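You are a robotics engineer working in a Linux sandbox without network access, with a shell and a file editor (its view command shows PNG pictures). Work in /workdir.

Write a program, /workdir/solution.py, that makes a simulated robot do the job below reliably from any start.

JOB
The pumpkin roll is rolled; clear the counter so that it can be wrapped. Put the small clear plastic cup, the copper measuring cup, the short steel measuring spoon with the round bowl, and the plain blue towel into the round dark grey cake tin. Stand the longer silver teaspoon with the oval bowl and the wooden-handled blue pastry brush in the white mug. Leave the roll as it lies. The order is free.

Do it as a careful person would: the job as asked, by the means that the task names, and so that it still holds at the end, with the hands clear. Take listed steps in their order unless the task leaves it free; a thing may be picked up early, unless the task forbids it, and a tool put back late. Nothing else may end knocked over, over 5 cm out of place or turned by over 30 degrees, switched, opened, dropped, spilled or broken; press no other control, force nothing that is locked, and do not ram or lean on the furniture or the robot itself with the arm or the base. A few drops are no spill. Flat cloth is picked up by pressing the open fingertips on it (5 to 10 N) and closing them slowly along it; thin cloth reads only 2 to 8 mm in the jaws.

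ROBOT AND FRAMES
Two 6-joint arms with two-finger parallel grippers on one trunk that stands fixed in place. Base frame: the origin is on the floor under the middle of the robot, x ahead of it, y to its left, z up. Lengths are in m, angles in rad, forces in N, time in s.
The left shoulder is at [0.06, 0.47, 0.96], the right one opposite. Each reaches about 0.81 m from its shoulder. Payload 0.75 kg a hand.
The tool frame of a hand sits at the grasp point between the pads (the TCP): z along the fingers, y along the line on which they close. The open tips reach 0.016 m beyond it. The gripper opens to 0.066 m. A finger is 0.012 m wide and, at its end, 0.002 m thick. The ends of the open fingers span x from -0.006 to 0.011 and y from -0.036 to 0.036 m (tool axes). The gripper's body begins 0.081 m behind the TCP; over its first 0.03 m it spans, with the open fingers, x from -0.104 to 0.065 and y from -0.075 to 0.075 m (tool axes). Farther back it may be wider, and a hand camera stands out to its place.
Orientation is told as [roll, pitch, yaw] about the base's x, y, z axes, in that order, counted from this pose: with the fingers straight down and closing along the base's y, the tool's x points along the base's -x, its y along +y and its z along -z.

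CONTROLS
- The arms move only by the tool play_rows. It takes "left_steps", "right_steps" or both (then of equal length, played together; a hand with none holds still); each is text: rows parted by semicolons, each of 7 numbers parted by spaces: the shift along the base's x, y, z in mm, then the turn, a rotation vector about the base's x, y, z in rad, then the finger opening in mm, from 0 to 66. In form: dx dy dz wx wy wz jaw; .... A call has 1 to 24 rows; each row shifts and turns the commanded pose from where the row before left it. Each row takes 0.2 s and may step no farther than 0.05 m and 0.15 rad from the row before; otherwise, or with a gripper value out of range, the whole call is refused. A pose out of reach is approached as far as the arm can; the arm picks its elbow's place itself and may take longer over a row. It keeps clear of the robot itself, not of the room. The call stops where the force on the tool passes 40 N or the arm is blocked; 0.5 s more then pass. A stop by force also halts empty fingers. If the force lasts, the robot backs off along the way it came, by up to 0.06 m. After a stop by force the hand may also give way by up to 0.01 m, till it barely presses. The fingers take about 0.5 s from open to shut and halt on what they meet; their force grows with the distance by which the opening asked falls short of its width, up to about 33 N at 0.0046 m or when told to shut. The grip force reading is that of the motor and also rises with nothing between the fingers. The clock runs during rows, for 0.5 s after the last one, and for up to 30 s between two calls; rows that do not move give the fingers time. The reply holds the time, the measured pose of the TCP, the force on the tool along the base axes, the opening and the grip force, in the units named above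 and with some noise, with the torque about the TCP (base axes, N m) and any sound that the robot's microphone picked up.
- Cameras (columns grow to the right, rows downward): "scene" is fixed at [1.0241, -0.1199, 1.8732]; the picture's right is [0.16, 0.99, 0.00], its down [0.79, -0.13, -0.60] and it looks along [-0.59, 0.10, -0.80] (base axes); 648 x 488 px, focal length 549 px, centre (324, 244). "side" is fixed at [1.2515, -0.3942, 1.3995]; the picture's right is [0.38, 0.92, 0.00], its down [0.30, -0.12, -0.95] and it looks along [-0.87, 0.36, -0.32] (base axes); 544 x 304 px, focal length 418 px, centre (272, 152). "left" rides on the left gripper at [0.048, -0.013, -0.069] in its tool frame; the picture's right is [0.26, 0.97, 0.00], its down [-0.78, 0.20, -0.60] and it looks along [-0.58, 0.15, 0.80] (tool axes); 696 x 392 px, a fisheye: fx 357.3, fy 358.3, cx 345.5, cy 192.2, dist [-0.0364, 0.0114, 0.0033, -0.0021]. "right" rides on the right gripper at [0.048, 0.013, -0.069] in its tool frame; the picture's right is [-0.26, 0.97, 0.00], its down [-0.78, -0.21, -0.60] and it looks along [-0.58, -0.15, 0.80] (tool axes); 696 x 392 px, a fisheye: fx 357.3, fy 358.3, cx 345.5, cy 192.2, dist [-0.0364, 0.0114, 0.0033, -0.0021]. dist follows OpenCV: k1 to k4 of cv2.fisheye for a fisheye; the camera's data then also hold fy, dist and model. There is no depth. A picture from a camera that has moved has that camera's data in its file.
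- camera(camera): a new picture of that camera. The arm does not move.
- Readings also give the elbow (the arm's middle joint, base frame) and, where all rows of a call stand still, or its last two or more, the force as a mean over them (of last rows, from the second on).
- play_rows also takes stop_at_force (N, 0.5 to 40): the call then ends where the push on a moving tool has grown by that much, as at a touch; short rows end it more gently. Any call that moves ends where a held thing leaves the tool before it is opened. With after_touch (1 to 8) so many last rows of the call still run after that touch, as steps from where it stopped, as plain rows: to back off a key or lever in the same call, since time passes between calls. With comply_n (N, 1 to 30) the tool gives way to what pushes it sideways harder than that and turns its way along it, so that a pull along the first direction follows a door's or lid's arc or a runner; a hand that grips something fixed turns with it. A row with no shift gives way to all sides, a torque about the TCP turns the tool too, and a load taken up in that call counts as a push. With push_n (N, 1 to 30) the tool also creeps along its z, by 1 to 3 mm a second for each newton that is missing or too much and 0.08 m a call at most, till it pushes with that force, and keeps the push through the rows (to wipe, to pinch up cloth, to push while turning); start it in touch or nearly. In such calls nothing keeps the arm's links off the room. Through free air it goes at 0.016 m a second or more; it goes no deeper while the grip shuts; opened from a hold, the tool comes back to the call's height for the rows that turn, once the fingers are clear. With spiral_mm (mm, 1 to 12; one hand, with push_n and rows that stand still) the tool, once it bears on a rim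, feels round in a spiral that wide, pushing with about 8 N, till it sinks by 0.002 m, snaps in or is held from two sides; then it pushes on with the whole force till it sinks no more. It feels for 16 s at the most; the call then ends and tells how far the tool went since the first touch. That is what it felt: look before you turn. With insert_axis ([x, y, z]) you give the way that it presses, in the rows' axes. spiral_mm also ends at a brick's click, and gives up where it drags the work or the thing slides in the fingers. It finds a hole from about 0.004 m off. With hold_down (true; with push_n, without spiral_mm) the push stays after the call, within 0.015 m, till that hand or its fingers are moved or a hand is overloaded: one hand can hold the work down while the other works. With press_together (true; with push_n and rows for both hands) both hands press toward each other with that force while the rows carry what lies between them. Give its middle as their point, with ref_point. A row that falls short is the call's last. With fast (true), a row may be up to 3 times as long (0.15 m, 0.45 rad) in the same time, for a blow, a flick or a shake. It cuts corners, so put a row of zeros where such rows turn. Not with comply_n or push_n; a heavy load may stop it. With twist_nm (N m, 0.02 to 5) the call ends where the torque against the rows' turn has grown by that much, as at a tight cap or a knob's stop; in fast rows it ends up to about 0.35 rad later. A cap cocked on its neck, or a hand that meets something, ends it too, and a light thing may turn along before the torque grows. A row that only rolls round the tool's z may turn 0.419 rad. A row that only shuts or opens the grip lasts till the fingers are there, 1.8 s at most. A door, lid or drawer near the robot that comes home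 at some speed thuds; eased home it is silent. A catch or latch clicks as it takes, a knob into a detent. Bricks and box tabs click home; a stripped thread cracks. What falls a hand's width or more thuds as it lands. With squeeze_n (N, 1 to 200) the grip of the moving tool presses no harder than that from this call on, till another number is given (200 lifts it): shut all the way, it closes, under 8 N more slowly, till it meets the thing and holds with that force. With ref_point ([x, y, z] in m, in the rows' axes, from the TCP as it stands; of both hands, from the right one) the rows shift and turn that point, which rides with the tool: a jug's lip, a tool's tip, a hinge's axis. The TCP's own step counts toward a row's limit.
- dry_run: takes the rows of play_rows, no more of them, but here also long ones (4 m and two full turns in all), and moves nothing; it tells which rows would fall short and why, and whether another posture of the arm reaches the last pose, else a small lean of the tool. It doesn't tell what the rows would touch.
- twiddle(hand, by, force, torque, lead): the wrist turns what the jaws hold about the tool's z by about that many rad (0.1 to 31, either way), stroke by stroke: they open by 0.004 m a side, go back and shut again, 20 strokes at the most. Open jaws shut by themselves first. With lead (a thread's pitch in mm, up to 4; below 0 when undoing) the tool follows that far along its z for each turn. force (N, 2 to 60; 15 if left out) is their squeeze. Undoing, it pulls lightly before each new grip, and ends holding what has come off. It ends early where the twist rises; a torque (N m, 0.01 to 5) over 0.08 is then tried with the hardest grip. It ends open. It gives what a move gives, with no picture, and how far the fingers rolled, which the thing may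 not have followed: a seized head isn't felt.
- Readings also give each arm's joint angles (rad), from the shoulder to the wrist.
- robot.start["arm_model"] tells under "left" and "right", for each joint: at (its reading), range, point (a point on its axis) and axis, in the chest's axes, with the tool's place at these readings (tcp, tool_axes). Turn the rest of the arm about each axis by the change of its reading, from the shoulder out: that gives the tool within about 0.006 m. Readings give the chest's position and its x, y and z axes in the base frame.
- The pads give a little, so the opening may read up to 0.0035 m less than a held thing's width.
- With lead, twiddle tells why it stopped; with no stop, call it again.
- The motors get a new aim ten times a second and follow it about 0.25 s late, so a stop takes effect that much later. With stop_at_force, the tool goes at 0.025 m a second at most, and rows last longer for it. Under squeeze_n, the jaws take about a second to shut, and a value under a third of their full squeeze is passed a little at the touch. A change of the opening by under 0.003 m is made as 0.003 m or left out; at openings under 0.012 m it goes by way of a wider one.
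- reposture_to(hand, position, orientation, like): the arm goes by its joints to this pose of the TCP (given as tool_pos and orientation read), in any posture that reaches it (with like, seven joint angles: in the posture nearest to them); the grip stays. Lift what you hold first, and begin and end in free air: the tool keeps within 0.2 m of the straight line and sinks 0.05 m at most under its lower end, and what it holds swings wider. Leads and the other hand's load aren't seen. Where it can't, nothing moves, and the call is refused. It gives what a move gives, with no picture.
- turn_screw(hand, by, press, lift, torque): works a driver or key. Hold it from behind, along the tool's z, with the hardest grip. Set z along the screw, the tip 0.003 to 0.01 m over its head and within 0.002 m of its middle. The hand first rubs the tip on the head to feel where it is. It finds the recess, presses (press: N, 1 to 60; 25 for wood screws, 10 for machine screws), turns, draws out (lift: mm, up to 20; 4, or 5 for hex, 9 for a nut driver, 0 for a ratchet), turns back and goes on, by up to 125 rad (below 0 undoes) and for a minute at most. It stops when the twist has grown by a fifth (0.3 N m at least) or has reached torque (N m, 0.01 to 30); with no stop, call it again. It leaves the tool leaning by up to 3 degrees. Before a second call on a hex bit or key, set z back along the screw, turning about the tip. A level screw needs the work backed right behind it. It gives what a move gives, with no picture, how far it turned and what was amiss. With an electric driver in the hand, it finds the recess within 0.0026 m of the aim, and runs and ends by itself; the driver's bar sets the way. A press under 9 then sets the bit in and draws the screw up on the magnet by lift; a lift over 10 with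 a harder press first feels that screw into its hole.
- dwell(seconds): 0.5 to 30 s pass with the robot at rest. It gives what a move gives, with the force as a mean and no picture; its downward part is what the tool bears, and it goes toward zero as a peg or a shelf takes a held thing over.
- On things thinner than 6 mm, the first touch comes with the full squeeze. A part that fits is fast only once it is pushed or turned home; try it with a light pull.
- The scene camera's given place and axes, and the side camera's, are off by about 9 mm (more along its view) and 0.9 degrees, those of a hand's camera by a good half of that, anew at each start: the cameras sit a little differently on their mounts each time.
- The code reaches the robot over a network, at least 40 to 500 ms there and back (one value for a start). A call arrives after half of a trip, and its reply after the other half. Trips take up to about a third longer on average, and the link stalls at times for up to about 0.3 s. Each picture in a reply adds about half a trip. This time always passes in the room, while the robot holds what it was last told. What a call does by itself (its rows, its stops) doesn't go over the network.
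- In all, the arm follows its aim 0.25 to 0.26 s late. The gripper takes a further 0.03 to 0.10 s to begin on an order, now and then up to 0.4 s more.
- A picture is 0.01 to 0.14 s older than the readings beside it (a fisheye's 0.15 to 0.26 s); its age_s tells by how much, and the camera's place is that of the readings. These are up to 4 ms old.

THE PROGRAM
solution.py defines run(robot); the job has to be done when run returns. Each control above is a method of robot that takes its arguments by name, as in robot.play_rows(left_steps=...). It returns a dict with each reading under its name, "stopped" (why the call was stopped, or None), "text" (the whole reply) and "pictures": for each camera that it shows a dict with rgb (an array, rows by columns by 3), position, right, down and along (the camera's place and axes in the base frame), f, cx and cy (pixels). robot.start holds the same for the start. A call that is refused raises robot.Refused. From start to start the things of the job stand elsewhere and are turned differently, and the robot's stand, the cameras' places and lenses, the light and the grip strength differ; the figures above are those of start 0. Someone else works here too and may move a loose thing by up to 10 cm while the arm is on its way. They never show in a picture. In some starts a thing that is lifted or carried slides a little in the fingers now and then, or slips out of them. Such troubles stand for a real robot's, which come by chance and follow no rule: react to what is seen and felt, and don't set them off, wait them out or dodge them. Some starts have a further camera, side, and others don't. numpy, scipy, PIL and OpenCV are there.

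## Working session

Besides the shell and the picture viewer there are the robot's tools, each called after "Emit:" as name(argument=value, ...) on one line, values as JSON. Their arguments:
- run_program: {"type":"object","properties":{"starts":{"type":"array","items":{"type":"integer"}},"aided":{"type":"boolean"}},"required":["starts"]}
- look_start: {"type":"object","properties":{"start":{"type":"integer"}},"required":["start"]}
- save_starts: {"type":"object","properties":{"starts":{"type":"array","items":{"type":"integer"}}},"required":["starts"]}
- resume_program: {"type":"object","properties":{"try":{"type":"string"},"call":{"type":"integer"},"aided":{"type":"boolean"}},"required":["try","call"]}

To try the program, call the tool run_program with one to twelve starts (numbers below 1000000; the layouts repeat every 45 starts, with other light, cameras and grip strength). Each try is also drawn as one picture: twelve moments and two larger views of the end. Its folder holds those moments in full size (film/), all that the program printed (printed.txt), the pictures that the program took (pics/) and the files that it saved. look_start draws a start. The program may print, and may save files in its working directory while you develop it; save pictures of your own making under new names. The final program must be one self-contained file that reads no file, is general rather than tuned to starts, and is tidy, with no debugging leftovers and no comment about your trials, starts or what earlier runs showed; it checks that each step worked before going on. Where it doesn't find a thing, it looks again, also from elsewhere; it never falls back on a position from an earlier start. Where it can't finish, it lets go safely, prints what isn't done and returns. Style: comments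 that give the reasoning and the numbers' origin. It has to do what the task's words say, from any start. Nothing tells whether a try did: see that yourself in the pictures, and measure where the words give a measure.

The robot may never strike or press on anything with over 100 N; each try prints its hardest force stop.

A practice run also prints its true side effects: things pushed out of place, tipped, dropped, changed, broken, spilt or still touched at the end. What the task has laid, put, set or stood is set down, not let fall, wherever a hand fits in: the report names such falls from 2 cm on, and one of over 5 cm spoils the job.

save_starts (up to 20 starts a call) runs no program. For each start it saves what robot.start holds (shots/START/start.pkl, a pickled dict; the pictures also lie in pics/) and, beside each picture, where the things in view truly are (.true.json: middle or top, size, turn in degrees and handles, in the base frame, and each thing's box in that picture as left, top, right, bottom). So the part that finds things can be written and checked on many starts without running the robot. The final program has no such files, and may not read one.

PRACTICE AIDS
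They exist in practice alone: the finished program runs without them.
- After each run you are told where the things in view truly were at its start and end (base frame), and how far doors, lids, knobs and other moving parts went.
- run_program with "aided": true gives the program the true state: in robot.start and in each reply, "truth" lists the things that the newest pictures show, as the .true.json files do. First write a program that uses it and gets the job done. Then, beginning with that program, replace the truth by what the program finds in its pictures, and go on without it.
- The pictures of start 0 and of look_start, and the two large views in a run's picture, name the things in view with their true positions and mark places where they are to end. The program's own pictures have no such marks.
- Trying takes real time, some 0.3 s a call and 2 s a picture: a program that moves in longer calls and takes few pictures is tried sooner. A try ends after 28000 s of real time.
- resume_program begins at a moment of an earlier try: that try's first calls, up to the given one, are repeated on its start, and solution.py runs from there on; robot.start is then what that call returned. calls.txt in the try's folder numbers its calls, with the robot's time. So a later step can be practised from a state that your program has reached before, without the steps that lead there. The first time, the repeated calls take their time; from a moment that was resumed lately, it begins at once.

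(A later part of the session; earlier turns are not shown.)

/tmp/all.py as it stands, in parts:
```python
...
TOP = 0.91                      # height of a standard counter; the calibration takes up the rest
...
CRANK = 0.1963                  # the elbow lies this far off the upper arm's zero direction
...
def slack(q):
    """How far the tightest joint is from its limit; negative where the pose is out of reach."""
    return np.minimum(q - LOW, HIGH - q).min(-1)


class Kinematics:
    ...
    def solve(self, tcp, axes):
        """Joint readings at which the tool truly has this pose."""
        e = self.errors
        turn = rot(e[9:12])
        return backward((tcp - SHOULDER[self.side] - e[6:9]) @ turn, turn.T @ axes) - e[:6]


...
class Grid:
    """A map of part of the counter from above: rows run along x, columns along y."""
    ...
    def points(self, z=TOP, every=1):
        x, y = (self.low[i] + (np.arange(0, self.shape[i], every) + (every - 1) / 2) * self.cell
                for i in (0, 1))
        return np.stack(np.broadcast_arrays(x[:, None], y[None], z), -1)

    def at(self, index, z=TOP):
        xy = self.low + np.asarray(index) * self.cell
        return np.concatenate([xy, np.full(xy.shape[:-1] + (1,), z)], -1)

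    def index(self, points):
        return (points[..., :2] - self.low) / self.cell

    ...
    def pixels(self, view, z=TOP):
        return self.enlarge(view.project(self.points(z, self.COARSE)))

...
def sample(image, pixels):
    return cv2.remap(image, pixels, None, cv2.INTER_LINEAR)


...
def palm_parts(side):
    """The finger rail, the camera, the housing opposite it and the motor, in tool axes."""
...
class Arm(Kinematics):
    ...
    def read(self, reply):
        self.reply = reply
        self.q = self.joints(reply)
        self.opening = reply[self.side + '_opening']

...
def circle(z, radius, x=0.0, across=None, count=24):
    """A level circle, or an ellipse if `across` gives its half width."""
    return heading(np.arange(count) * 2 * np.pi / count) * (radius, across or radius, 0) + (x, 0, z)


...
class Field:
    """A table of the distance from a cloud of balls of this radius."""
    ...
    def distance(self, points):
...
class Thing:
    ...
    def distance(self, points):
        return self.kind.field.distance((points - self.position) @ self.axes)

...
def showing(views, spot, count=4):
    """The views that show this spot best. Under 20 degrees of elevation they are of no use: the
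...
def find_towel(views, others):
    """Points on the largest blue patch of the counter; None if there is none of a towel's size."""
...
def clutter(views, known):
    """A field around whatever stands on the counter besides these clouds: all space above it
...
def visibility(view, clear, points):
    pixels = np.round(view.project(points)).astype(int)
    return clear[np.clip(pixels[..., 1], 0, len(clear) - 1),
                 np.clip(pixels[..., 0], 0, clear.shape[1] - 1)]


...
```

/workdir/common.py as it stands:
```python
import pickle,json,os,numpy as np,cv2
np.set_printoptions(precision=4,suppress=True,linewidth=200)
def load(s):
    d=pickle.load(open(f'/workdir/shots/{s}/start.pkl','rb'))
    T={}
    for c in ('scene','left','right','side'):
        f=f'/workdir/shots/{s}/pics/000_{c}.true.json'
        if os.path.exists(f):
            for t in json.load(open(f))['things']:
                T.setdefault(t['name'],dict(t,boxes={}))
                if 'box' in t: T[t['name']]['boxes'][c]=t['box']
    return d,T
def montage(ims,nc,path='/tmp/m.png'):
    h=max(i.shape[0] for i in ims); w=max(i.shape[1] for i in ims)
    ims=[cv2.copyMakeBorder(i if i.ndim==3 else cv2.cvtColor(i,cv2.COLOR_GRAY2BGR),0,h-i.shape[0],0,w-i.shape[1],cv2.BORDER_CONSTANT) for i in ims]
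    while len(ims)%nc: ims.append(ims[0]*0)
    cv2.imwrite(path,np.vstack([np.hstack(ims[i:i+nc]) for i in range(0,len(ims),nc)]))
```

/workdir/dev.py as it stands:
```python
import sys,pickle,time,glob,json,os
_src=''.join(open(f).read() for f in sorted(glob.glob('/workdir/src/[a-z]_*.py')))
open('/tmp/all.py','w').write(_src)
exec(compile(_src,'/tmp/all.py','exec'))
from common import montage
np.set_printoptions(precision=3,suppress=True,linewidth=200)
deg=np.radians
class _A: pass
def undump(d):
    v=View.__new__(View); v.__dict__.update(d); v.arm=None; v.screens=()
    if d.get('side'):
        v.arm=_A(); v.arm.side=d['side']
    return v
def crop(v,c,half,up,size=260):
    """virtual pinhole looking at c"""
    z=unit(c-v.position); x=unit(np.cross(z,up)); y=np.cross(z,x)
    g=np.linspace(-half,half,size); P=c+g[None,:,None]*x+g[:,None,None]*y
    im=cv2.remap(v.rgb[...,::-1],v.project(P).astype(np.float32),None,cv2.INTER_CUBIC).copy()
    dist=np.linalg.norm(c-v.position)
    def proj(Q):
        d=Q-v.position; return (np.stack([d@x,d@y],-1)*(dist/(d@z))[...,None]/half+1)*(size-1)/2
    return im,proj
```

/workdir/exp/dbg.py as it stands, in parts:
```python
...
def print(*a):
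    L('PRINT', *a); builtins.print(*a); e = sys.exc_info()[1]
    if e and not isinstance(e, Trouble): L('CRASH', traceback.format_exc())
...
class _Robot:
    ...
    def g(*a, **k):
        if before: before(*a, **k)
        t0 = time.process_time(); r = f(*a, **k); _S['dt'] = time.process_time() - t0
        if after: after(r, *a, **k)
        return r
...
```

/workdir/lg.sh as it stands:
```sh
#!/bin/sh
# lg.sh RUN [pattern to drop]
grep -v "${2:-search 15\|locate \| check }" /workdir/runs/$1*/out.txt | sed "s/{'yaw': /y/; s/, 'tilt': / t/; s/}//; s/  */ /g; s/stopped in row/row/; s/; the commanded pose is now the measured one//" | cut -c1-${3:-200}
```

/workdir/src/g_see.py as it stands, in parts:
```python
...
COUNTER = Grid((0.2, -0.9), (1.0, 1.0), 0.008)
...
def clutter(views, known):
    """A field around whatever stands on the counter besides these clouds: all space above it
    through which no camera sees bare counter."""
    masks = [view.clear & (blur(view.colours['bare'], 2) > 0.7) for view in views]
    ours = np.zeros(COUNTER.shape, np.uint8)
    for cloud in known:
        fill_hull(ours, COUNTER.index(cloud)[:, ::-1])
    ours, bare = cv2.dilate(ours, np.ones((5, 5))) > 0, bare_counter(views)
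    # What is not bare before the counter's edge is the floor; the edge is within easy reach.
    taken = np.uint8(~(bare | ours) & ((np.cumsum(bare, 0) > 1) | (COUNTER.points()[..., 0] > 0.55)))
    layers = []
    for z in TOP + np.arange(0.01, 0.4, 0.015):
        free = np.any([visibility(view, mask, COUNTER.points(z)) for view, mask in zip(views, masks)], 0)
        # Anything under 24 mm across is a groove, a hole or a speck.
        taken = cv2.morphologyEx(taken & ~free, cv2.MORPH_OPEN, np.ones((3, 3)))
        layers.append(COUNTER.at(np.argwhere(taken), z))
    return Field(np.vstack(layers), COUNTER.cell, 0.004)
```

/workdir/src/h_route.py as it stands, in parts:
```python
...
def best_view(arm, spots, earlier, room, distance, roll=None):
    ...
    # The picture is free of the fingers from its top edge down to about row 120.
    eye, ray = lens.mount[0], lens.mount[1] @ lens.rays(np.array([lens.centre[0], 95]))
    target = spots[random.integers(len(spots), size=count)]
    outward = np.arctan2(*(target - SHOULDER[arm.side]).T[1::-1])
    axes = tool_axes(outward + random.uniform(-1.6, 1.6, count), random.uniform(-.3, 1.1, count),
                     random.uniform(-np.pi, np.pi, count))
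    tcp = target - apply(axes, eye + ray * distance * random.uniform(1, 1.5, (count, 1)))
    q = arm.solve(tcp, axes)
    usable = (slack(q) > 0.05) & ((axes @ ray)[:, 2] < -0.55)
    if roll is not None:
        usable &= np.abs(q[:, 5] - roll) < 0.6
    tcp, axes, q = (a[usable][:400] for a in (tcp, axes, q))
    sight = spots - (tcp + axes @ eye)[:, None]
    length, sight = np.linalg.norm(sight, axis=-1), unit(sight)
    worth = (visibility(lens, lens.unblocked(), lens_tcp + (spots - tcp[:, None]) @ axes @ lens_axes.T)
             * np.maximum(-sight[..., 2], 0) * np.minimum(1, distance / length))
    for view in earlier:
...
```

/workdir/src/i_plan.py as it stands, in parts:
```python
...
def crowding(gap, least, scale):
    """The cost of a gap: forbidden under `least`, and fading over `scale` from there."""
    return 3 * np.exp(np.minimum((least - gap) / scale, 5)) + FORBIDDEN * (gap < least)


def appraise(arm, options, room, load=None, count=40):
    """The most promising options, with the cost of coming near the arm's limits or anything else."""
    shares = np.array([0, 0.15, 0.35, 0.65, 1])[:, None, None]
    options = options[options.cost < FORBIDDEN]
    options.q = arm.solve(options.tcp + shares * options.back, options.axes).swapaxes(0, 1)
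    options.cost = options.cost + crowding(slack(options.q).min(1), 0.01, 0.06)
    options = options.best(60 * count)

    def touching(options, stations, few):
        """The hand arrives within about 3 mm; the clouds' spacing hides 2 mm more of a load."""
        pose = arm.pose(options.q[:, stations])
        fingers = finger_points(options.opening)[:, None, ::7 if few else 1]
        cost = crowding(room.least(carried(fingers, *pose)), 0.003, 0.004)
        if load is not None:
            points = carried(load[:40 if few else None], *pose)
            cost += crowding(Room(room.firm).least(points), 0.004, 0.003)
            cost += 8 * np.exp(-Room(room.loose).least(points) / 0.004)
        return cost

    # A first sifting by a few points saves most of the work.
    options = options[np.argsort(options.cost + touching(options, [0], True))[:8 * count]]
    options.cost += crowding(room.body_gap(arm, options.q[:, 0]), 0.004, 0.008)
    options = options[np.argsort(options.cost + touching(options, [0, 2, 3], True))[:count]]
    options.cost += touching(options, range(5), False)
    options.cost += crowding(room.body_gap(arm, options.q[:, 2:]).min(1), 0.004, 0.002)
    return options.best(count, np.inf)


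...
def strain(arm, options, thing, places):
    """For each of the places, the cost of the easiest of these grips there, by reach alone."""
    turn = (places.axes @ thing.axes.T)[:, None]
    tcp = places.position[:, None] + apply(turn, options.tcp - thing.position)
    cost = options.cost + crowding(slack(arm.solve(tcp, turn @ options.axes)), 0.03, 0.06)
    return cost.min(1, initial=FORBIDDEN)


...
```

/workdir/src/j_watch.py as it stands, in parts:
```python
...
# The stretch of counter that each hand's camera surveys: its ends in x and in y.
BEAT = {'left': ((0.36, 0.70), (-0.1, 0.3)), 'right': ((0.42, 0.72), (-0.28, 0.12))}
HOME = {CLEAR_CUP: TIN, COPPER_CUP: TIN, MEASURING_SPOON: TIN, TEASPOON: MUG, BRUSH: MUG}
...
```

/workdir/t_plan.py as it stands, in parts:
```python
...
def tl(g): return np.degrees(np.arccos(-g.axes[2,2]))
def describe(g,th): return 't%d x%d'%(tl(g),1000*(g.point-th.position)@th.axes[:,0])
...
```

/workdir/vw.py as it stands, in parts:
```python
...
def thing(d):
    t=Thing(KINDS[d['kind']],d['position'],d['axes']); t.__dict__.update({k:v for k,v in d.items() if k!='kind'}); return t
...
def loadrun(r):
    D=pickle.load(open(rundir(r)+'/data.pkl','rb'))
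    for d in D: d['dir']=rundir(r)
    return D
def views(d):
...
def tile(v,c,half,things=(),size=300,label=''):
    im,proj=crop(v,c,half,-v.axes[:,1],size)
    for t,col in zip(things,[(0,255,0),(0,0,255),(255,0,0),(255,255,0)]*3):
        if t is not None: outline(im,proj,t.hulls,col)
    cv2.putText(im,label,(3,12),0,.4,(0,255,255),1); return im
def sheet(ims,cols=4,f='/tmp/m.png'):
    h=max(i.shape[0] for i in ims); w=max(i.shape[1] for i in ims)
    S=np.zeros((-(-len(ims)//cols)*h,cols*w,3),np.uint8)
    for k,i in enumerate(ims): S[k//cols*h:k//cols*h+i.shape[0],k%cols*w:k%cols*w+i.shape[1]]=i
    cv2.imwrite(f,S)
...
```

```bash
cd /workdir && cat src/c_cam.py
```

```text
# ---------------------------------------------------------------- pictures

class View:
    """One picture with its lens and, after calibration, its true pose. `arm` carries the camera;
    `screens` are hulls of what stood in its way."""

    def __init__(self, picture, arm=None, screens=()):
        self.rgb, self.screens = picture['rgb'], screens
        self.focal = np.array([picture['f'], picture.get('fy', picture['f'])])
        self.centre = np.array([picture['cx'], picture['cy']])
        self.dist = np.array(picture['dist']) if picture.get('model') == 'fisheye' else None
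        u, _, vt = np.linalg.svd(np.array([picture['right'], picture['down'], picture['along']]).T)
        self.mount = np.array(picture['position'], float), u @ vt
        self.arm = arm
        if arm:
            self.q, self.opening = arm.q.copy(), arm.opening
            tcp, axes = arm.nominal(self.q)
            self.mount = (self.mount[0] - tcp) @ axes, axes.T @ self.mount[1]
        self.nudge = np.zeros(6)        # shift and turn of this one picture
        self.place()

    def pose_with(self, errors):
        position, axes = self.mount
        if self.arm:
            _, _, tcp, tool = self.arm.chain(self.q, errors)
            position, axes = tcp + tool @ (position + errors[12:15]), tool @ rot(errors[15:]) @ axes
        return position + self.nudge[:3], rot(self.nudge[3:]) @ axes

    def place(self):
        self.position, self.axes = self.pose_with(self.arm.errors if self.arm else None)

    def stretch(self, angle):
        """The fisheye's radius in the picture over the angle off its axis."""
        a, k = np.minimum(angle, 1.4) ** 2, self.dist
        return 1 + a * (k[0] + a * (k[1] + a * (k[2] + a * k[3])))

    def project(self, points):
        p = (points - self.position) @ self.axes
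        if self.dist is None:
            return p[..., :2] / np.maximum(p[..., 2:], 1e-3) * self.focal + self.centre
        radius = np.hypot(p[..., :1], p[..., 1:2]) + 1e-12
        angle = np.arctan2(radius, p[..., 2:])
        return p[..., :2] * (angle * self.stretch(angle) / radius) * self.focal + self.centre

    def rays(self, pixels):
        """Unit directions in the camera's own axes."""
        p = (pixels - self.centre) / self.focal
        if self.dist is None:
            return unit(np.concatenate([p, np.ones_like(p[..., :1])], -1))
        radius = np.linalg.norm(p, axis=-1, keepdims=True) + 1e-12
        angle = radius
        for _ in range(6):
            angle = radius / self.stretch(angle)
        return np.concatenate([p * np.sin(angle) / radius, np.cos(angle)], -1)

    def cover(self, parts):
        """The mask of the pixels that these convex clusters of points cover."""
        mask = np.zeros(self.rgb.shape[:2], np.uint8)
        for part in parts:
            if ((part - self.position) @ self.axes[:, 2]).min() > 0:
                fill_hull(mask, self.project(part))
        return mask

    @cached_property
    def colours(self):
        return colours(self)

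    @cached_property
    def clear(self):
        return self.unblocked() & (1 - self.cover(self.screens))

    def unblocked(self):
        """The mask of the pixels that show the room, not the hand's own fingers."""
        mask = np.zeros(self.rgb.shape[:2], np.uint8)
        if self.arm:
            tcp, axes = self.arm.pose(self.q)
            fingers = tcp + finger_points(self.opening, np.linspace(.016, -.072, 23)) @ axes.T
            mask = self.cover(finger[i:i + 2].reshape(-1, 3) for i in range(22)
                              for finger in fingers.reshape(2, 23, 6, 3))
            # The lens leaves the corners black.
            mask |= cv2.circle(np.ones_like(mask), tuple(self.centre.astype(int)), 365, 0, -1)
        return cv2.erode(1 - mask, np.ones((11, 11)), borderValue=0)


def fill_hull(image, pixels, value=1):
    corners = np.round(np.clip(pixels, -4000, 4000) * 16).astype(np.int32)
    cv2.fillConvexPoly(image, cv2.convexHull(corners), value, cv2.LINE_8, 4)


class Grid:
    """A map of part of the counter from above: rows run along x, columns along y."""

    COARSE = 8      # pixel places are smooth, so they are worked out for every eighth cell only

    def __init__(self, low, high, cell=0.001):
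        self.low, self.cell = np.array(low[:2], float), cell
        size = (np.array(high[:2]) - self.low) / cell / self.COARSE
        self.shape = tuple(int(n) * self.COARSE for n in np.ceil(size))

    def points(self, z=TOP, every=1):
        x, y = (self.low[i] + (np.arange(0, self.shape[i], every) + (every - 1) / 2) * self.cell
                for i in (0, 1))
        return np.stack(np.broadcast_arrays(x[:, None], y[None], z), -1)

    def at(self, index, z=TOP):
        xy = self.low + np.asarray(index) * self.cell
        return np.concatenate([xy, np.full(xy.shape[:-1] + (1,), z)], -1)

    def index(self, points):
        return (points[..., :2] - self.low) / self.cell

    def enlarge(self, coarse):
        return cv2.resize(coarse.astype(np.float32), self.shape[::-1])

    def pixels(self, view, z=TOP):
        return self.enlarge(view.project(self.points(z, self.COARSE)))

    def footprint(self, view, z=TOP):
        """The length on the counter that one pixel of the view covers."""
        square = ((self.points(z, self.COARSE) - view.position) ** 2).sum(-1)
        return self.enlarge(square / max(view.position[2] - z, 0.01) / view.focal[0])


def blur(image, sigma):
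    return cv2.GaussianBlur(image, (0, 0), sigma)


def masked_blur(image, mask, sigma):
    return blur(image * mask, sigma) / (blur(mask, sigma) + 1e-4)


def sample(image, pixels):
    return cv2.remap(image, pixels, None, cv2.INTER_LINEAR)


# ---------------------------------------------------------------- calibration

# The counter is speckled and flat. Matching its speckles between pictures ties all cameras
# together, and the hands' pictures then tell the errors of the arms to within a millimetre.

WORK_AREA = (0.2, -0.48), (0.9, 0.8)      # what the two arms reach of the counter, with a margin


def speckles(view, grid):
    """The counter's speckles as this view shows them from above, and where it shows them."""
    rgb = view.rgb.astype(np.float32)
    red, green, blue = cv2.split(blur(rgb, 2))
    light = (red + green + blue) / 3
    beige = (light > 0.5 * np.percentile(light, 90)) & (red >= 0.99 * blue) & (blue > 0.45 * red)
    beige = cv2.erode(beige.astype(np.float32), np.ones((5, 5)), borderValue=0)
    pixels = grid.pixels(view)
    mask = ((sample(beige, pixels) > 0.5) & (grid.footprint(view) < 0.0045)).astype(np.float32)
    per_cell = grid.cell * view.focal[0] / (view.position[2] - TOP)
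    grey = sample(blur(np.log(rgb.mean(-1) + 10), max(0.3, 0.3 * per_cell)), pixels)
    # Speckles are 2 to 6 mm across; clipping keeps the edges of things from outweighing them.
    band = (masked_blur(grey, mask, 1.1) - masked_blur(grey, mask, 3)) * mask
    return np.clip(band / (masked_blur(np.abs(band), mask, 6) + 1e-3), -2.5, 2.5), mask


def match_speckles(first, second, reach, half=16, spacing=20, most=40):
    """Pairs of map cells that show the same patch of counter and agree with one another."""
    (a, mask_a), (b, mask_b) = first, second
    size, rim = (2 * half + 1,) * 2, half + reach + 1
    shared = cv2.blur(mask_a, size) * cv2.blur(mask_b, size)
    spots = np.argwhere(shared[rim:-rim:spacing, rim:-rim:spacing] > 0.7) * spacing + rim
    pairs = []
    for i, j in np.random.default_rng(0).permutation(spots)[:most]:
        score = cv2.matchTemplate(b[i - rim + 1:i + rim, j - rim + 1:j + rim],
                                  a[i - half:i + half + 1, j - half:j + half + 1],
                                  cv2.TM_CCORR_NORMED)
        _, best, _, (v, u) = cv2.minMaxLoc(score)
        if best < 0.4 or min(u, v) == 0 or max(u, v) == 2 * reach:
            continue
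        # A parabola through the peak's neighbours gives the fraction of a cell.
        before, after = score[[u - 1, u], [v, v - 1]], score[[u + 1, u], [v, v + 1]]
        peak = (u, v) + (before - after) / (2 * (before + after - 2 * best) - 1e-9)
        score[max(u - 3, 0):u + 4, max(v - 3, 0):v + 4] = 0
        if score.max() < 0.85 * best:
            pairs.append([(i, j), peak + (i - reach, j - reach)])
    if len(pairs) < 8:
        return None
    here, there = np.array(pairs, np.float32).transpose(1, 0, 2).copy()
    model, agree = cv2.estimateAffine2D(here, there, ransacReprojThreshold=2.5 + reach / 20)
    if model is None or agree.sum() < 8:
        return None
    return here[agree.ravel() > 0], there[agree.ravel() > 0]


def link_terms(a, b, rays_a, rays_b):
    """By what angles b misses the counter points that a sees, the derivative of that by the
    shifts and turns of a and of b, and the points' distances from b."""
    def crossed(v):
        return inverse(np.cross(np.eye(3), v[:, None]))
    slope = rays_a @ a.axes.T
    slope = slope / slope[:, 2:]
    reach = slope * (TOP - a.position[2])
    onto_counter = np.eye(3) - slope[:, :, None] * UP
    offset = a.position + reach - b.position
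    distance, toward = np.linalg.norm(offset, axis=1), unit(offset)
    across = (np.eye(3) - toward[:, :, None] * toward[:, None]) / distance[:, None, None]
    seen = rays_b @ b.axes.T
    moved = across @ onto_counter
    derivative = np.concatenate([moved, moved @ crossed(reach), -across, -crossed(seen)], -1)
    return toward - seen, derivative, distance


def adjust(arms, views, links):
    """Gauss-Newton fit of the arms' errors and the pictures' nudges; gives the median miss."""
    # The scene camera is off by about 9 mm and 0.9 degrees; a hand's picture only by rounding.
    spread = np.concatenate([Kinematics.SPREAD] * len(arms) + [
        np.repeat((.0004, .001) if view.arm else (.008, .012), 3) for view in views])
    ends = np.cumsum([18] * len(arms) + [6] * len(views))
    for step in range(8):
        state = np.concatenate([arm.errors for arm in arms] + [view.nudge for view in views])
        effect = {}
        for view, end in zip(views, ends[len(arms):]):
            effect[view] = np.zeros((6, len(state)))
            effect[view][:, end - 6:end] = np.eye(6)
            for k in range(18 if view.arm else 0):
                position, axes = view.pose_with(view.arm.errors + 1e-6 * np.eye(18)[k])
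                effect[view][:, 18 * arms.index(view.arm) + k] = 1e6 * np.r_[
                    position - view.position, rotvec(axes @ view.axes.T)]
        normal, gradient, misses = np.diag(spread ** -2.0), state / spread ** 2, []
        for a, b, rays_a, rays_b in links:
            residual, derivative, distance = link_terms(a, b, rays_a, rays_b)
            miss = np.linalg.norm(residual, axis=1) * distance
            misses.append(miss)
            # A match is good to 0.5 mm; once the fit is near, wrong ones lose their weight.
            weight = (distance / 0.0005) ** 2 / (1 + (miss / (0.02 if step < 3 else 0.0007)) ** 2)
            weighted = (derivative * weight[:, None, None]).reshape(-1, 12).T
            both = np.vstack([effect[a], effect[b]])
            normal += both.T @ (weighted @ derivative.reshape(-1, 12)) @ both
            gradient += both.T @ (weighted @ residual.ravel())
        parts = np.split(state - np.linalg.solve(normal, gradient), ends[:-1])
        for arm, part in zip(arms, parts):
            arm.errors = part
        for view, part in zip(views, parts[len(arms):]):
            view.nudge = part
            view.place()
    return np.median(np.concatenate(misses))


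def calibrate(arms, views):
    """Fit the arms and the scene camera (the first view); tells whether the fit can be trusted."""
    grid = Grid(*WORK_AREA)
    # Uncalibrated pictures are up to 40 mm apart on the counter, fitted ones under 5 mm.
    for reach, partners in (40, 3), (40, 3), (5, 5):
        maps = [speckles(view, grid) for view in views]
        links, count = [], dict.fromkeys(views, 0)
        for i, a in enumerate(views[1:], 1):
            overlap = [(maps[i][1][::8, ::8] * mask[::8, ::8]).sum() * (j != i)
                       for j, (_, mask) in enumerate(maps)]
            for j in {0, *np.argsort(overlap)[-partners:]} - {i}:
                cells = match_speckles(maps[i], maps[j], reach)
                if cells:
                    b = views[j]
                    links.append((a, b, *(unit(grid.at(c) - v.position) @ v.axes
                                          for v, c in zip((a, b), cells))))
                    count[a] += len(cells[0])
                    count[b] += len(cells[0])
        if not links:
            return False
        miss = adjust(arms, views, links)
    tied = [view.arm for view in views if count[view] >= 30]
    return miss < 0.001 and None in tied and all(tied.count(arm) >= 4 for arm in arms)
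```

```bash
cd /workdir && python - <<'EOF'
from vw import *
last=None
for d in loadrun('017_start6'):
    t=d['truth'].get('dial')
    if t:
        s={k:v for k,v in t.items() if k not in('box','n','name')}
        if str(s)!=last: print(d['n'],t['n'],s); last=str(s)
        pn=t['n']
    if d['n']>180: print(d['n'],d['tag'],t and t['n'],end=' | ')
print(); print(d['truth']['kitchen timer'])
EOF
./lg.sh 017_start2 'search \|locate \| check ' 170 | grep -B8 -A3 PRINT | head -40
```

```text
49 49 {'centre': [0.56, -0.41, 0.958], 'moves': 'turns', 'axis': [0.0, 0.0, -1.0], 'pivot': [0.56, -0.41, 0.949], 'now': 0.0, 'shut_open': [0.0, 355.0]}
186 look 186 | 194 check 194 | 200 check 200 | 211 look 211 | 218 check 218 | 224 check 224 | 235 look 235 | 240 check 240 | 252 252 {'centre': [0.56, -0.41, 0.958], 'moves': 'turns', 'axis': [0.0, 0.0, -1.0], 'pivot': [0.56, -0.41, 0.949], 'now': 0.7, 'shut_open': [0.0, 355.0]}
252 look 252 | 257 check 257 | 263 check 263 | 265 held 265 | 267 held 267 | 273 standing 273 | 280 look 280 | 286 check 286 | 293 check 293 | 295 held 295 | 301 standing 301 | 312 look 312 | 321 look 321 | 327 look 327 | 327 check 327 | 332 check 332 | 340 check 340 | 349 look 349 | 
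{'name': 'kitchen timer', 'centre': [0.56, -0.41, 0.927], 'size': [0.062, 0.062, 0.034], 'yaw': 100.0, 'tilt': 0, 'foot_top_z': [0.91, 0.944], 'n': 349}
[ 49 92s] calibrate True 15 9s
[ 49 92s] === stow clear cup
[ 56 133s] direct 10.1 ('left', 'tilt 46 cost 8.0 open 66', 'x 0.000', 'drop', 'tilt 15 cost 2.1 open 62') 1s
[ 58 140s] relay 10.4 ('left', 'tilt 43 cost 7.2 open 66', 'clear cup [454.2 144.2 929.7] yaw -11 rest 5') 8s
[ 65 161s] reach miss [-1.4 -2.9 8.5] turn [-0.2 -0.7 -0.2] F [-17.2 7.1 6.4]
[ 67 164s] PRINT the fingers did not get to the clear cup
[ 67 164s] === stow clear cup
[ 74 173s] direct 8.2 ('left', 'tilt 43 cost 6.2 open 66', 'x 0.000', 'drop', 'tilt 18 cost 2.0 open 62') 0s
[ 81 185s] reach miss [-0.5 -1. 5.2] turn [-0.1 -0.3 0. ] F [-16.9 7.4 3.8]
--
[195 403s] drop tilt 63 cost 1.1 open 23 [ 591.3 -77.4 1026.2] lean 23 end 1
[202 419s] drop tilt 62 cost 1.1 open 23 [ 593. -73.3 1026.7] lean 22 end 1
[206 424s] in hand teaspoon [ 618.7 -69.1 1055.8] sc 0.43 seen 0.88 shift [ 4. -0. -1.] turn [ 0. 0. -0.] TRUE@206 [ 598. -72. 1096.] y1.0 t116 0s
[208 429s] reach miss [-0.5 0.2 1.4] turn [ 0.5 -0.1 -0.1] F [2.3 4.6 5.7]
[208 429s] let go at opening 7.3
[214 436s] standing teaspoon [621. -81.7 940.9] sc 0.24 seen 0.73 az 169 foot -6 [603.8 -79. 979.8] TRUE@214 [611. -77. 977.] y2.0 t124 1s
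[214 436s] === stow pastry brush
[224 465s] direct 4.9 ('right', 'tilt 35 cost 1.1 open 44', 'x 0.055', 'drop', 'tilt 76 cost 3.8 open 40') 2s
[231 484s] PRINT no longer in its place: pastry brush
[231 484s] let go at opening 26.7
[232 487s] let go at opening 43.9
[233 488s] === stow pastry brush
--
[272 566s] === audit
[293 625s] === towel
[299 642s] take the towel left tilt 0 cost 0.1 open 66 [570.8 512.2 936. ]
[304 648s] towel lies True
[310 666s] lower the towel into the tin left tilt 19 cost 0.8 open 35 [557.4 296.9 964.7]
[314 675s] reach miss [0.9 0.3 0. ] turn [ 0.1 -0.3 -0.5] F [ 2.9 -0.6 7.5]
[314 675s] let go at opening 7.3
[321 685s] towel cm2 [115.3 0. ] [0.565, 0.29, 0.939]
[322 690s] PRINT The counter is cleared.
[322 690s] done cpu 106
```

```bash
cd /workdir && cat > t_c2.py <<'EOF'
from vw import *
D=loadrun(sys.argv[1]); d=D[0]; vs=views(d)
T={k:thing(t) for k,t in d['things'].items()}
towel=find_towel(vs,list(T.values()))
F=clutter(vs,[t.cloud for t in T.values()]+[towel])
c=np.array([d2 for d2 in D if 'kitchen timer' in d2['truth']][0]['truth']['kitchen timer']['centre'])
for z in np.arange(.92,1.03,.01):
    print('%.2f'%z,' '.join('%4d'%(1000*F.distance(np.array([[c[0],c[1]+dy,z]]))[0]) for dy in np.arange(-.06,.061,.01)))
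if len(sys.argv)>2:
    e=[x for x in D if x['n']==int(sys.argv[2])][0]; tcp,ax=e['arms']['right']['pose']; print(tcp,ax)
    P=tcp+np.vstack(palm_parts('right'))@ax.T; print(P[np.argsort(np.linalg.norm(P-c,axis=1))[:4]])
ims=[tile(v,c,.07,[],240,str(v.side)) for v in showing(vs,c,8)]
sheet(ims)
EOF
python t_c2.py 017_start6 240
```

```text
0.92    7   13    8    0   -2    0    8   18   28   38   48   58   68
0.93    7   13    9    1    0    1    9   18   28   38   48   58   68
0.94    8   14    9    3    2    3    9   19   28   38   48   58   68
0.95    6   13    8   -2   -4   -2    8   17   28   37   48   57   68
0.96    8   14    9    3    2    3    9   19   28   38   48   58   68
0.97    7   13    9    1    0    1    9   18   28   38   48   58   68
0.98    7   14   14   10    9   10   14   22   31   40   49   59   69
0.99    9   16   21   20   19   20   23   28   35   44   53   62   71
1.00    6   15   24   29   29   30   32   36   42   50   58   66   75
1.01    7   16   25   34   39   40   41   45   50   56   64   72   80
1.02    7   15   25   34   44   50   51   54   58   64   71   78   86
[ 0.536 -0.276  0.985] [[-0.244  0.962 -0.127]
 [ 0.854  0.275  0.442]
 [ 0.46  -0.001 -0.888]]
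[[ 0.552 -0.419  1.025]
 [ 0.575 -0.412  1.025]
 [ 0.598 -0.405  1.025]
 [ 0.545 -0.396  1.037]]
```

View /tmp/m.png

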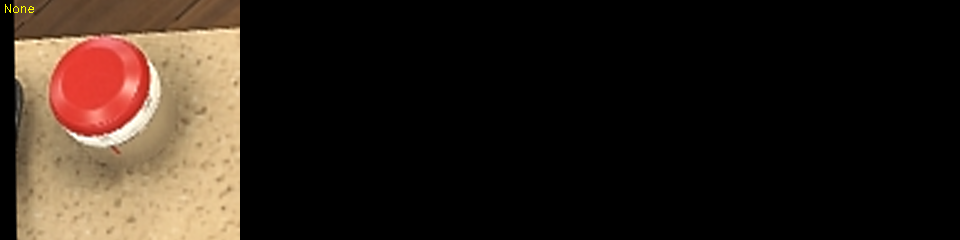

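```bash
cd /workdir && cat t_plan.py t_map.py; for r in 2 7 9; do ./lg.sh 017_start$r 'search \|locate \| check ' 170 | grep "reach miss" | awk '{print}' | sed 's/.*F //' | tr '\n' ' '; echo; done
```

```text
from t_col import *
from common import load
class FakeArm(Kinematics):
    def __init__(s,side): super().__init__(side); s.palm=np.vstack(palm_parts(side)); s.opening=OPEN
class FakeCounter:
    def __init__(s,T):
        d=np.array(T['cake tin']['centre'])-(.505,.3,0); p=COUNTER.points()-d
        x,y=p[...,0],p[...,1]
        s.bare=(x>np.interp(y,[-.15,0.0],[.52,.345])+.016)&(x<.76)&(y>-.26)&(y<.2)
        s.cloud=np.vstack([box((.53,.59),(-.34,-.28),(.91,.96),.01),box((.725,.775),(-.275,-.225),(.91,.99),.01),box((.815,.885),(-.285,-.215),(.91,1.11),.01),box((.4,.66),(.63,.73),(.91,.99),.01)])+d*(1,1,0)
def tl(g): return np.degrees(np.arccos(-g.axes[2,2]))
def describe(g,th): return 't%d x%d'%(tl(g),1000*(g.point-th.position)@th.axes[:,0])
ORD={'c':'small clear cup','k':'copper measuring cup','s':'steel measuring spoon','t':'teaspoon','b':'pastry brush'}
if __name__=='__main__':
  arms=[FakeArm('left'),FakeArm('right')]
  for s in map(int,sys.argv[2:]):
    d,T=load(s); W={n:truth_thing(n,T[n]) for n in NAMES}; C=FakeCounter(T); extra=[]; o='%2d'%s; t0=time.time()
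    if sys.argv[1][0] in 'tb': o+=' mug %.2f %.2f'%tuple(W['mug'].middle[:2]); [W.pop(ORD[k]) for k in 'cks']
    for key in sys.argv[1]:
        n=ORD[key]; th=W.pop(n); home=W['mug' if key in 'tb' else 'cake tin']
        room=Room([*W.values(),Field(C.cloud,.008)],extra)
        cost,arm,g,w=direct_plan(arms,th,home,room); o+=' | %s %.1f '%(key,cost)
        if arm: o+=arm.side[0]+' '+describe(g,th)
        if cost>float(os.environ.get("TH",8)):
            c2,a2,g2,target=relay_plan(arms,th,home,room,C.bare); o+=' REL %.1f'%c2
            if a2 and c2+1<cost:
                o+=' %s>'%a2.side[0]; th=target; cost,arm,g,w=direct_plan(arms,th,home,room)
                if arm: o+=arm.side[0]+' '+describe(g,th)
        if arm:
            held=th.seen_from(g.tcp,g.axes); put=held.carried(w.tcp,w.axes)
            if home.kind is MUG:
                e=lower_end(held); u=put.axes[:,0]*e
                extra.append(Thing.leaning(th.kind,e,home,np.arctan2(u[1],u[0]),-.03,0))
            else: extra.append(put)
        else: W[n]=th
    print(o,'%.0fs'%(time.time()-t0),flush=True)
from t_plan import *
from vw import sheet,outline
ims=[]
for s in map(int,sys.argv[1:]):
    d,T=load(s); W={n:truth_thing(n,T[n]) for n in NAMES}; C=FakeCounter(T)
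    im=np.full((330,400,3),255,np.uint8); P=lambda p:np.stack([(.5-p[...,1])*400,(.95-p[...,0])*400],-1)
    for p in COUNTER.at(np.argwhere(C.bare)): cv2.circle(im,tuple(P(p).astype(int)),2,(225,240,250),-1)
    for p in C.cloud[::5]: cv2.circle(im,tuple(P(p).astype(int)),1,(0,0,0),-1)
    for t,col in zip(W.values(),[(80,80,80),(0,0,255),(255,200,0),(0,128,255),(255,0,255),(0,160,0),(255,0,0)]): outline(im,P,t.hulls,col)
    for sh in SHOULDER.values():
        for r in (.58,.70,.78): cv2.circle(im,tuple(P(sh).astype(int)),int(r*400),(190,190,190),1)
    cv2.putText(im,str(s),(5,15),0,.6,(0,0,0),1); ims.append(im)
from vw import sheet,outline
sheet(ims,3)
[-17.2 7.1 6.4] [-16.9 7.4 3.8] [3.9 0.2 6.8] [-29.6 14.4 1.1] [ 3.2 -1.1 6.6] [1.3 0. 6.4] [ 4.7 -2.2 6.4] [ 11.3 -13.7 16.6] [ 2.6 -0.7 10.4] [-16.8 -17.5 1.2] [2.3 4.6 5.7] [ 11.6 -15. 10.3] [ 3.5 -1.4 6.9] [ 2.9 -0.6 7.5] 
[-18.8 15.2 -0.4] [-2. -0.3 3.9] [ 9. -5.7 11.9] [ 2.5 -1.8 6.9] [ 5. -2.6 13.7] [ 1.5 -1.6 6.2] [ 0.9 -2.3 10. ] [ 1.3 -2. 5.9] [1.7 3.4 7. ] [14.9 10.7 2.8] [2. 3.9 7.7] [15.6 12.9 3.2] [ 1.8 -0.8 6.7] 
[-26.6 19.2 -3.8] [ 4.6 -2.4 6.3] [12.6 -8.5 14.5] [ 4.9 -1.2 5.2] [ 9.1 -7.6 11.3] [ 4.6 -1.4 6.9] [ 1.2 -4.2 12.3] [-0.4 0.6 7.3] [1.1 3.5 7.2] [-8.3 -9.5 1.1] [ 3.6 -2.7 7.3] 
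```

```bash
cd /workdir && python - <<'EOF'
p='src/i_plan.py'; s=open(p).read()
s=s.replace('''def appraise(arm, options''','''def stretching(q):
    """The cost of a posture. As the elbow straightens, its friction reads as an ever greater
    force on the tool, which reaches the robot's 40 N stop at a bend of about 0.35 rad."""
    return crowding(slack(q), 0.01, 0.06) + 2 * (0.4 / np.maximum(q[..., 2] - CRANK, 0.2)) ** 4


def appraise(arm, options''')
s=s.replace("options.cost = options.cost + crowding(slack(options.q).min(1), 0.01, 0.06)","options.cost = options.cost + stretching(options.q).max(1)")
s=s.replace("cost = options.cost + crowding(slack(arm.solve(tcp, turn @ options.axes)), 0.03, 0.06)","cost = options.cost + stretching(arm.solve(tcp, turn @ options.axes))")
open(p,'w').write(s)
p='src/h_route.py'; s=open(p).read()
s=s.replace("usable = (slack(q) > 0.05) & ((axes @ ray)[:, 2] < -0.55)","usable = (slack(q) > 0.05) & (q[:, 2] > CRANK + 0.55) & ((axes @ ray)[:, 2] < -0.55)")
open(p,'w').write(s)
p='t_plan.py'; s=open(p).read()
s=s.replace("def describe(g,th): return 't%d x%d'%(tl(g),1000*(g.point-th.position)@th.axes[:,0])","def describe(g,th): return 't%d b%.2f'%(tl(g),g.q[:,2].min()-CRANK)")
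s=s.replace("o+=' %s>'%a2.side[0];","o+=' %s %s>'%(a2.side[0],describe(g2,th));")
open(p,'w').write(s)
EOF
export OMP_NUM_THREADS=1; (TH=10 python t_plan.py cks $(seq 0 2 39) > /tmp/a.txt &  TH=10 python t_plan.py cks $(seq 1 2 39) > /tmp/b.txt; wait); sort -n /tmp/a.txt /tmp/b.txt
```

```text
 0 | c 6.6 l t24 b0.50 | k 4.2 l t43 b0.75 | s 4.6 l t8 b0.64 2s
 1 | c 6.6 l t24 b0.50 | k 4.2 l t43 b0.75 | s 4.6 l t8 b0.64 2s
 2 | c 9.0 l t46 b0.76 | k 6.9 l t50 b0.57 | s 7.5 l t24 b0.50 2s
 3 | c 4.8 l t16 b0.50 | k 4.0 l t38 b0.81 | s 4.2 l t0 b0.82 4s
 4 | c 4.1 l t11 b0.66 | k 3.9 l t27 b0.73 | s 3.7 l t1 b1.01 4s
 5 | c 6.6 l t26 b0.55 | k 4.5 l t41 b0.66 | s 4.2 l t6 b0.69 3s
 6 | c 16.0 l t40 b0.45 REL 11.7 r t54 b0.47>l t23 b0.65 | k 8.9 l t55 b0.47 | s 8.7 l t24 b0.49 11s
 7 | c 5.8 l t24 b0.61 | k 4.3 l t35 b0.64 | s 4.5 l t4 b0.65 4s
 8 | c 4.6 l t18 b0.57 | k 4.0 l t39 b0.84 | s 4.4 l t4 b0.75 3s
 9 | c 5.7 l t24 b0.62 | k 4.3 l t43 b0.70 | s 4.3 l t3 b0.60 3s
10 | c 10.2 l t48 b0.83 REL 14.0 | k 7.2 l t49 b0.50 | s 7.9 l t18 b0.46 8s
11 | c 5.4 l t20 b0.52 | k 4.0 l t42 b0.71 | s 4.4 l t1 b0.72 3s
12 | c 6.3 l t24 b0.50 | k 4.3 l t45 b0.66 | s 4.4 l t5 b0.59 2s
13 | c 8.2 l t31 b0.52 | k 5.2 l t47 b0.63 | s 5.6 l t13 b0.52 2s
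14 | c 6.0 l t26 b0.71 | k 3.9 l t42 b0.80 | s 4.0 l t2 b0.78 4s
15 | c 9.5 l t48 b0.67 | k 7.9 l t53 b0.50 | s 9.4 l t24 b0.39 4s
16 | c 8.1 l t36 b0.59 | k 5.3 l t45 b0.58 | s 5.5 l t13 b0.49 2s
17 | c 5.7 l t26 b0.71 | k 4.2 l t37 b0.68 | s 4.5 l t4 b0.64 3s
18 | c 5.7 l t24 b0.61 | k 4.2 l t42 b0.68 | s 5.4 l t4 b0.65 3s
19 | c 13.7 l t50 b0.71 REL 6.2 r t34 b0.52>l t30 b0.62 | k 7.4 l t55 b0.54 | s 8.3 l t24 b0.54 9s
20 | c 5.9 l t25 b0.55 | k 4.4 l t45 b0.77 | s 4.3 l t4 b0.64 3s
21 | c inf  REL inf | k inf  REL inf | s inf  REL inf 1s
22 | c 10.7 l t45 b0.41 REL 13.7 | k 12.5 l t56 b0.46 REL 18.0 | s inf  REL inf 14s
23 | c 4.5 l t8 b0.54 | k 3.8 l t36 b0.96 | s 3.9 l t1 b1.02 4s
24 | c 5.5 l t19 b0.53 | k 4.0 l t42 b0.77 | s 4.3 l t1 b0.75 4s
25 | c 4.6 l t17 b0.59 | k 3.9 l t40 b0.83 | s 4.2 l t4 b0.75 4s
26 | c 7.4 l t39 b0.68 | k 4.9 l t47 b0.59 | s 6.2 l t13 b0.44 2s
27 | c 4.1 l t11 b0.66 | k 3.8 l t31 b0.79 | s 3.8 l t5 b0.96 5s
28 | c 5.8 l t33 b0.72 | k 4.8 l t41 b0.66 | s 4.0 l t6 b0.60 3s
29 | c 19.0 l t47 b0.65 REL 11.7 l t45 b0.56>l t22 b0.71 | k 8.2 l t52 b0.44 | s 11.6 l t24 b0.35 REL 9.8 r t44 b0.43>l t33 b0.56 18s
30 | c 7.7 l t34 b0.50 | k 4.9 l t43 b0.63 | s 5.2 l t12 b0.52 2s
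31 | c 5.6 l t22 b0.57 | k 4.3 l t41 b0.63 | s 4.6 l t2 b0.60 3s
32 | c 5.4 l t21 b0.59 | k 4.0 l t41 b0.77 | s 4.0 l t3 b0.69 2s
33 | c 5.6 l t25 b0.52 | k 4.2 l t42 b0.67 | s 4.7 l t1 b0.61 3s
34 | c 8.6 l t35 b0.50 | k 7.2 l t54 b0.59 | s 8.2 l t17 b0.43 2s
35 | c 8.2 l t34 b0.42 | k 5.0 l t47 b0.63 | s 5.8 l t15 b0.56 2s
36 | c 9.3 l t45 b0.69 | k 6.4 l t51 b0.53 | s 7.9 l t24 b0.57 2s
37 | c 7.3 l t33 b0.62 | k 5.2 l t47 b0.58 | s 5.5 l t13 b0.52 2s
38 | c 6.0 l t24 b0.56 | k 4.2 l t43 b0.68 | s 4.3 l t4 b0.65 3s
39 | c 5.6 l t24 b0.65 | k 4.1 l t44 b0.76 | s 4.4 l t2 b0.58 4s
```

```bash
cd /workdir && python - <<'EOF'
p='src/g_see.py'; s=open(p).read()
a=s.index("    layers = []\n"); 
s=s[:a]+'''    heights, square = np.zeros(COUNTER.shape), np.ones((3, 3))
    for height in np.arange(0.01, 0.4, 0.01):
        free = np.any([visibility(view, mask, COUNTER.points(TOP + height))
                       for view, mask in zip(views, masks)], 0)
        # A polished base mirrors the counter and passes for bare, so a thing may widen above it.
        wider = cv2.dilate(taken, square) & ~ours if 0.015 < height < 0.055 else taken
        # Anything under 24 mm across is a groove, a hole or a speck.
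        taken = cv2.morphologyEx(wider & ~free, cv2.MORPH_OPEN, square)
        heights[taken > 0] = height
    return Field(np.vstack([COUNTER.at(np.argwhere(heights >= height), TOP + height)
                            for height in np.unique(heights)[1:]]), COUNTER.cell, 0.008)
'''
open(p,'w').write(s)
p='src/j_watch.py'; s=open(p).read()
s=s.replace("'right': ((0.42, 0.72), (-0.28, 0.12))}","'right': ((0.42, 0.72), (-0.4, 0.12))}")
open(p,'w').write(s)
EOF
cat > t_c3.py <<'EOF'
from vw import *
ims=[]
for r in sys.argv[1:]:
    D=loadrun(r); d=D[0]; vs=views(d)
    T={k:thing(t) for k,t in d['things'].items()}
    towel=find_towel(vs,list(T.values()))
    t0=time.time(); F=clutter(vs,[t.cloud for t in T.values()]+[towel]); print(time.time()-t0)
    G=Grid((.25,-.6),(.9,.8),.0025); H=np.zeros(G.shape)
    for z in np.arange(.005,.3,.005): H[F.distance(G.points(TOP+z))<0]=z
    im=cv2.applyColorMap(np.uint8(np.clip(H/.2,0,1)*255),cv2.COLORMAP_JET); 
    base=sample(vs[0].rgb[...,::-1].copy(),G.pixels(vs[0])); im=np.where(H[...,None]>0,im//2+base//2,base).copy()
    for n,t in D[-1]['truth'].items():
        if n in('kitchen timer',): cv2.circle(im,tuple(int(a) for a in G.index(np.array(t['centre']))[::-1]),12,(255,255,255),1)
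    ims.append(im)
sheet(ims,2)
EOF
python t_c3.py 017_start6 017_start2 017_start7 017_start9;  python t_c2.py 017_start6 | head -8; python t_c3.py 017_start6 017_start2 017_start7 017_start9 >/dev/null
```

```text
0.1977522373199463
0.3373372554779053
0.2066037654876709
0.3293759822845459
0.92   -6   -6    0   -6   -6   -6   -6   -6   -6    0    8   18   28
0.93   -8   -8   -2   -8   -8   -8   -8   -8   -8   -2    8   18   28
0.94   -8   -8   -1   -8   -8   -8   -8   -8   -8   -2    8   18   28
0.95   -4   -4    1   -4   -4   -4   -4   -4   -4    0    8   18   28
0.96   -6   -6    0   -6   -6   -6   -6   -6   -6    0    8   18   28
0.97   -8   -8    0   -2   -8   -8   -8   -8   -8   -2    8   18   28
0.98   -8   -8    0    3   -4   -8   -8   -8   -8   -2    8   18   28
0.99   -4   -4    1    7   -1   -4   -4   -4   -4    0    8   18   28
```

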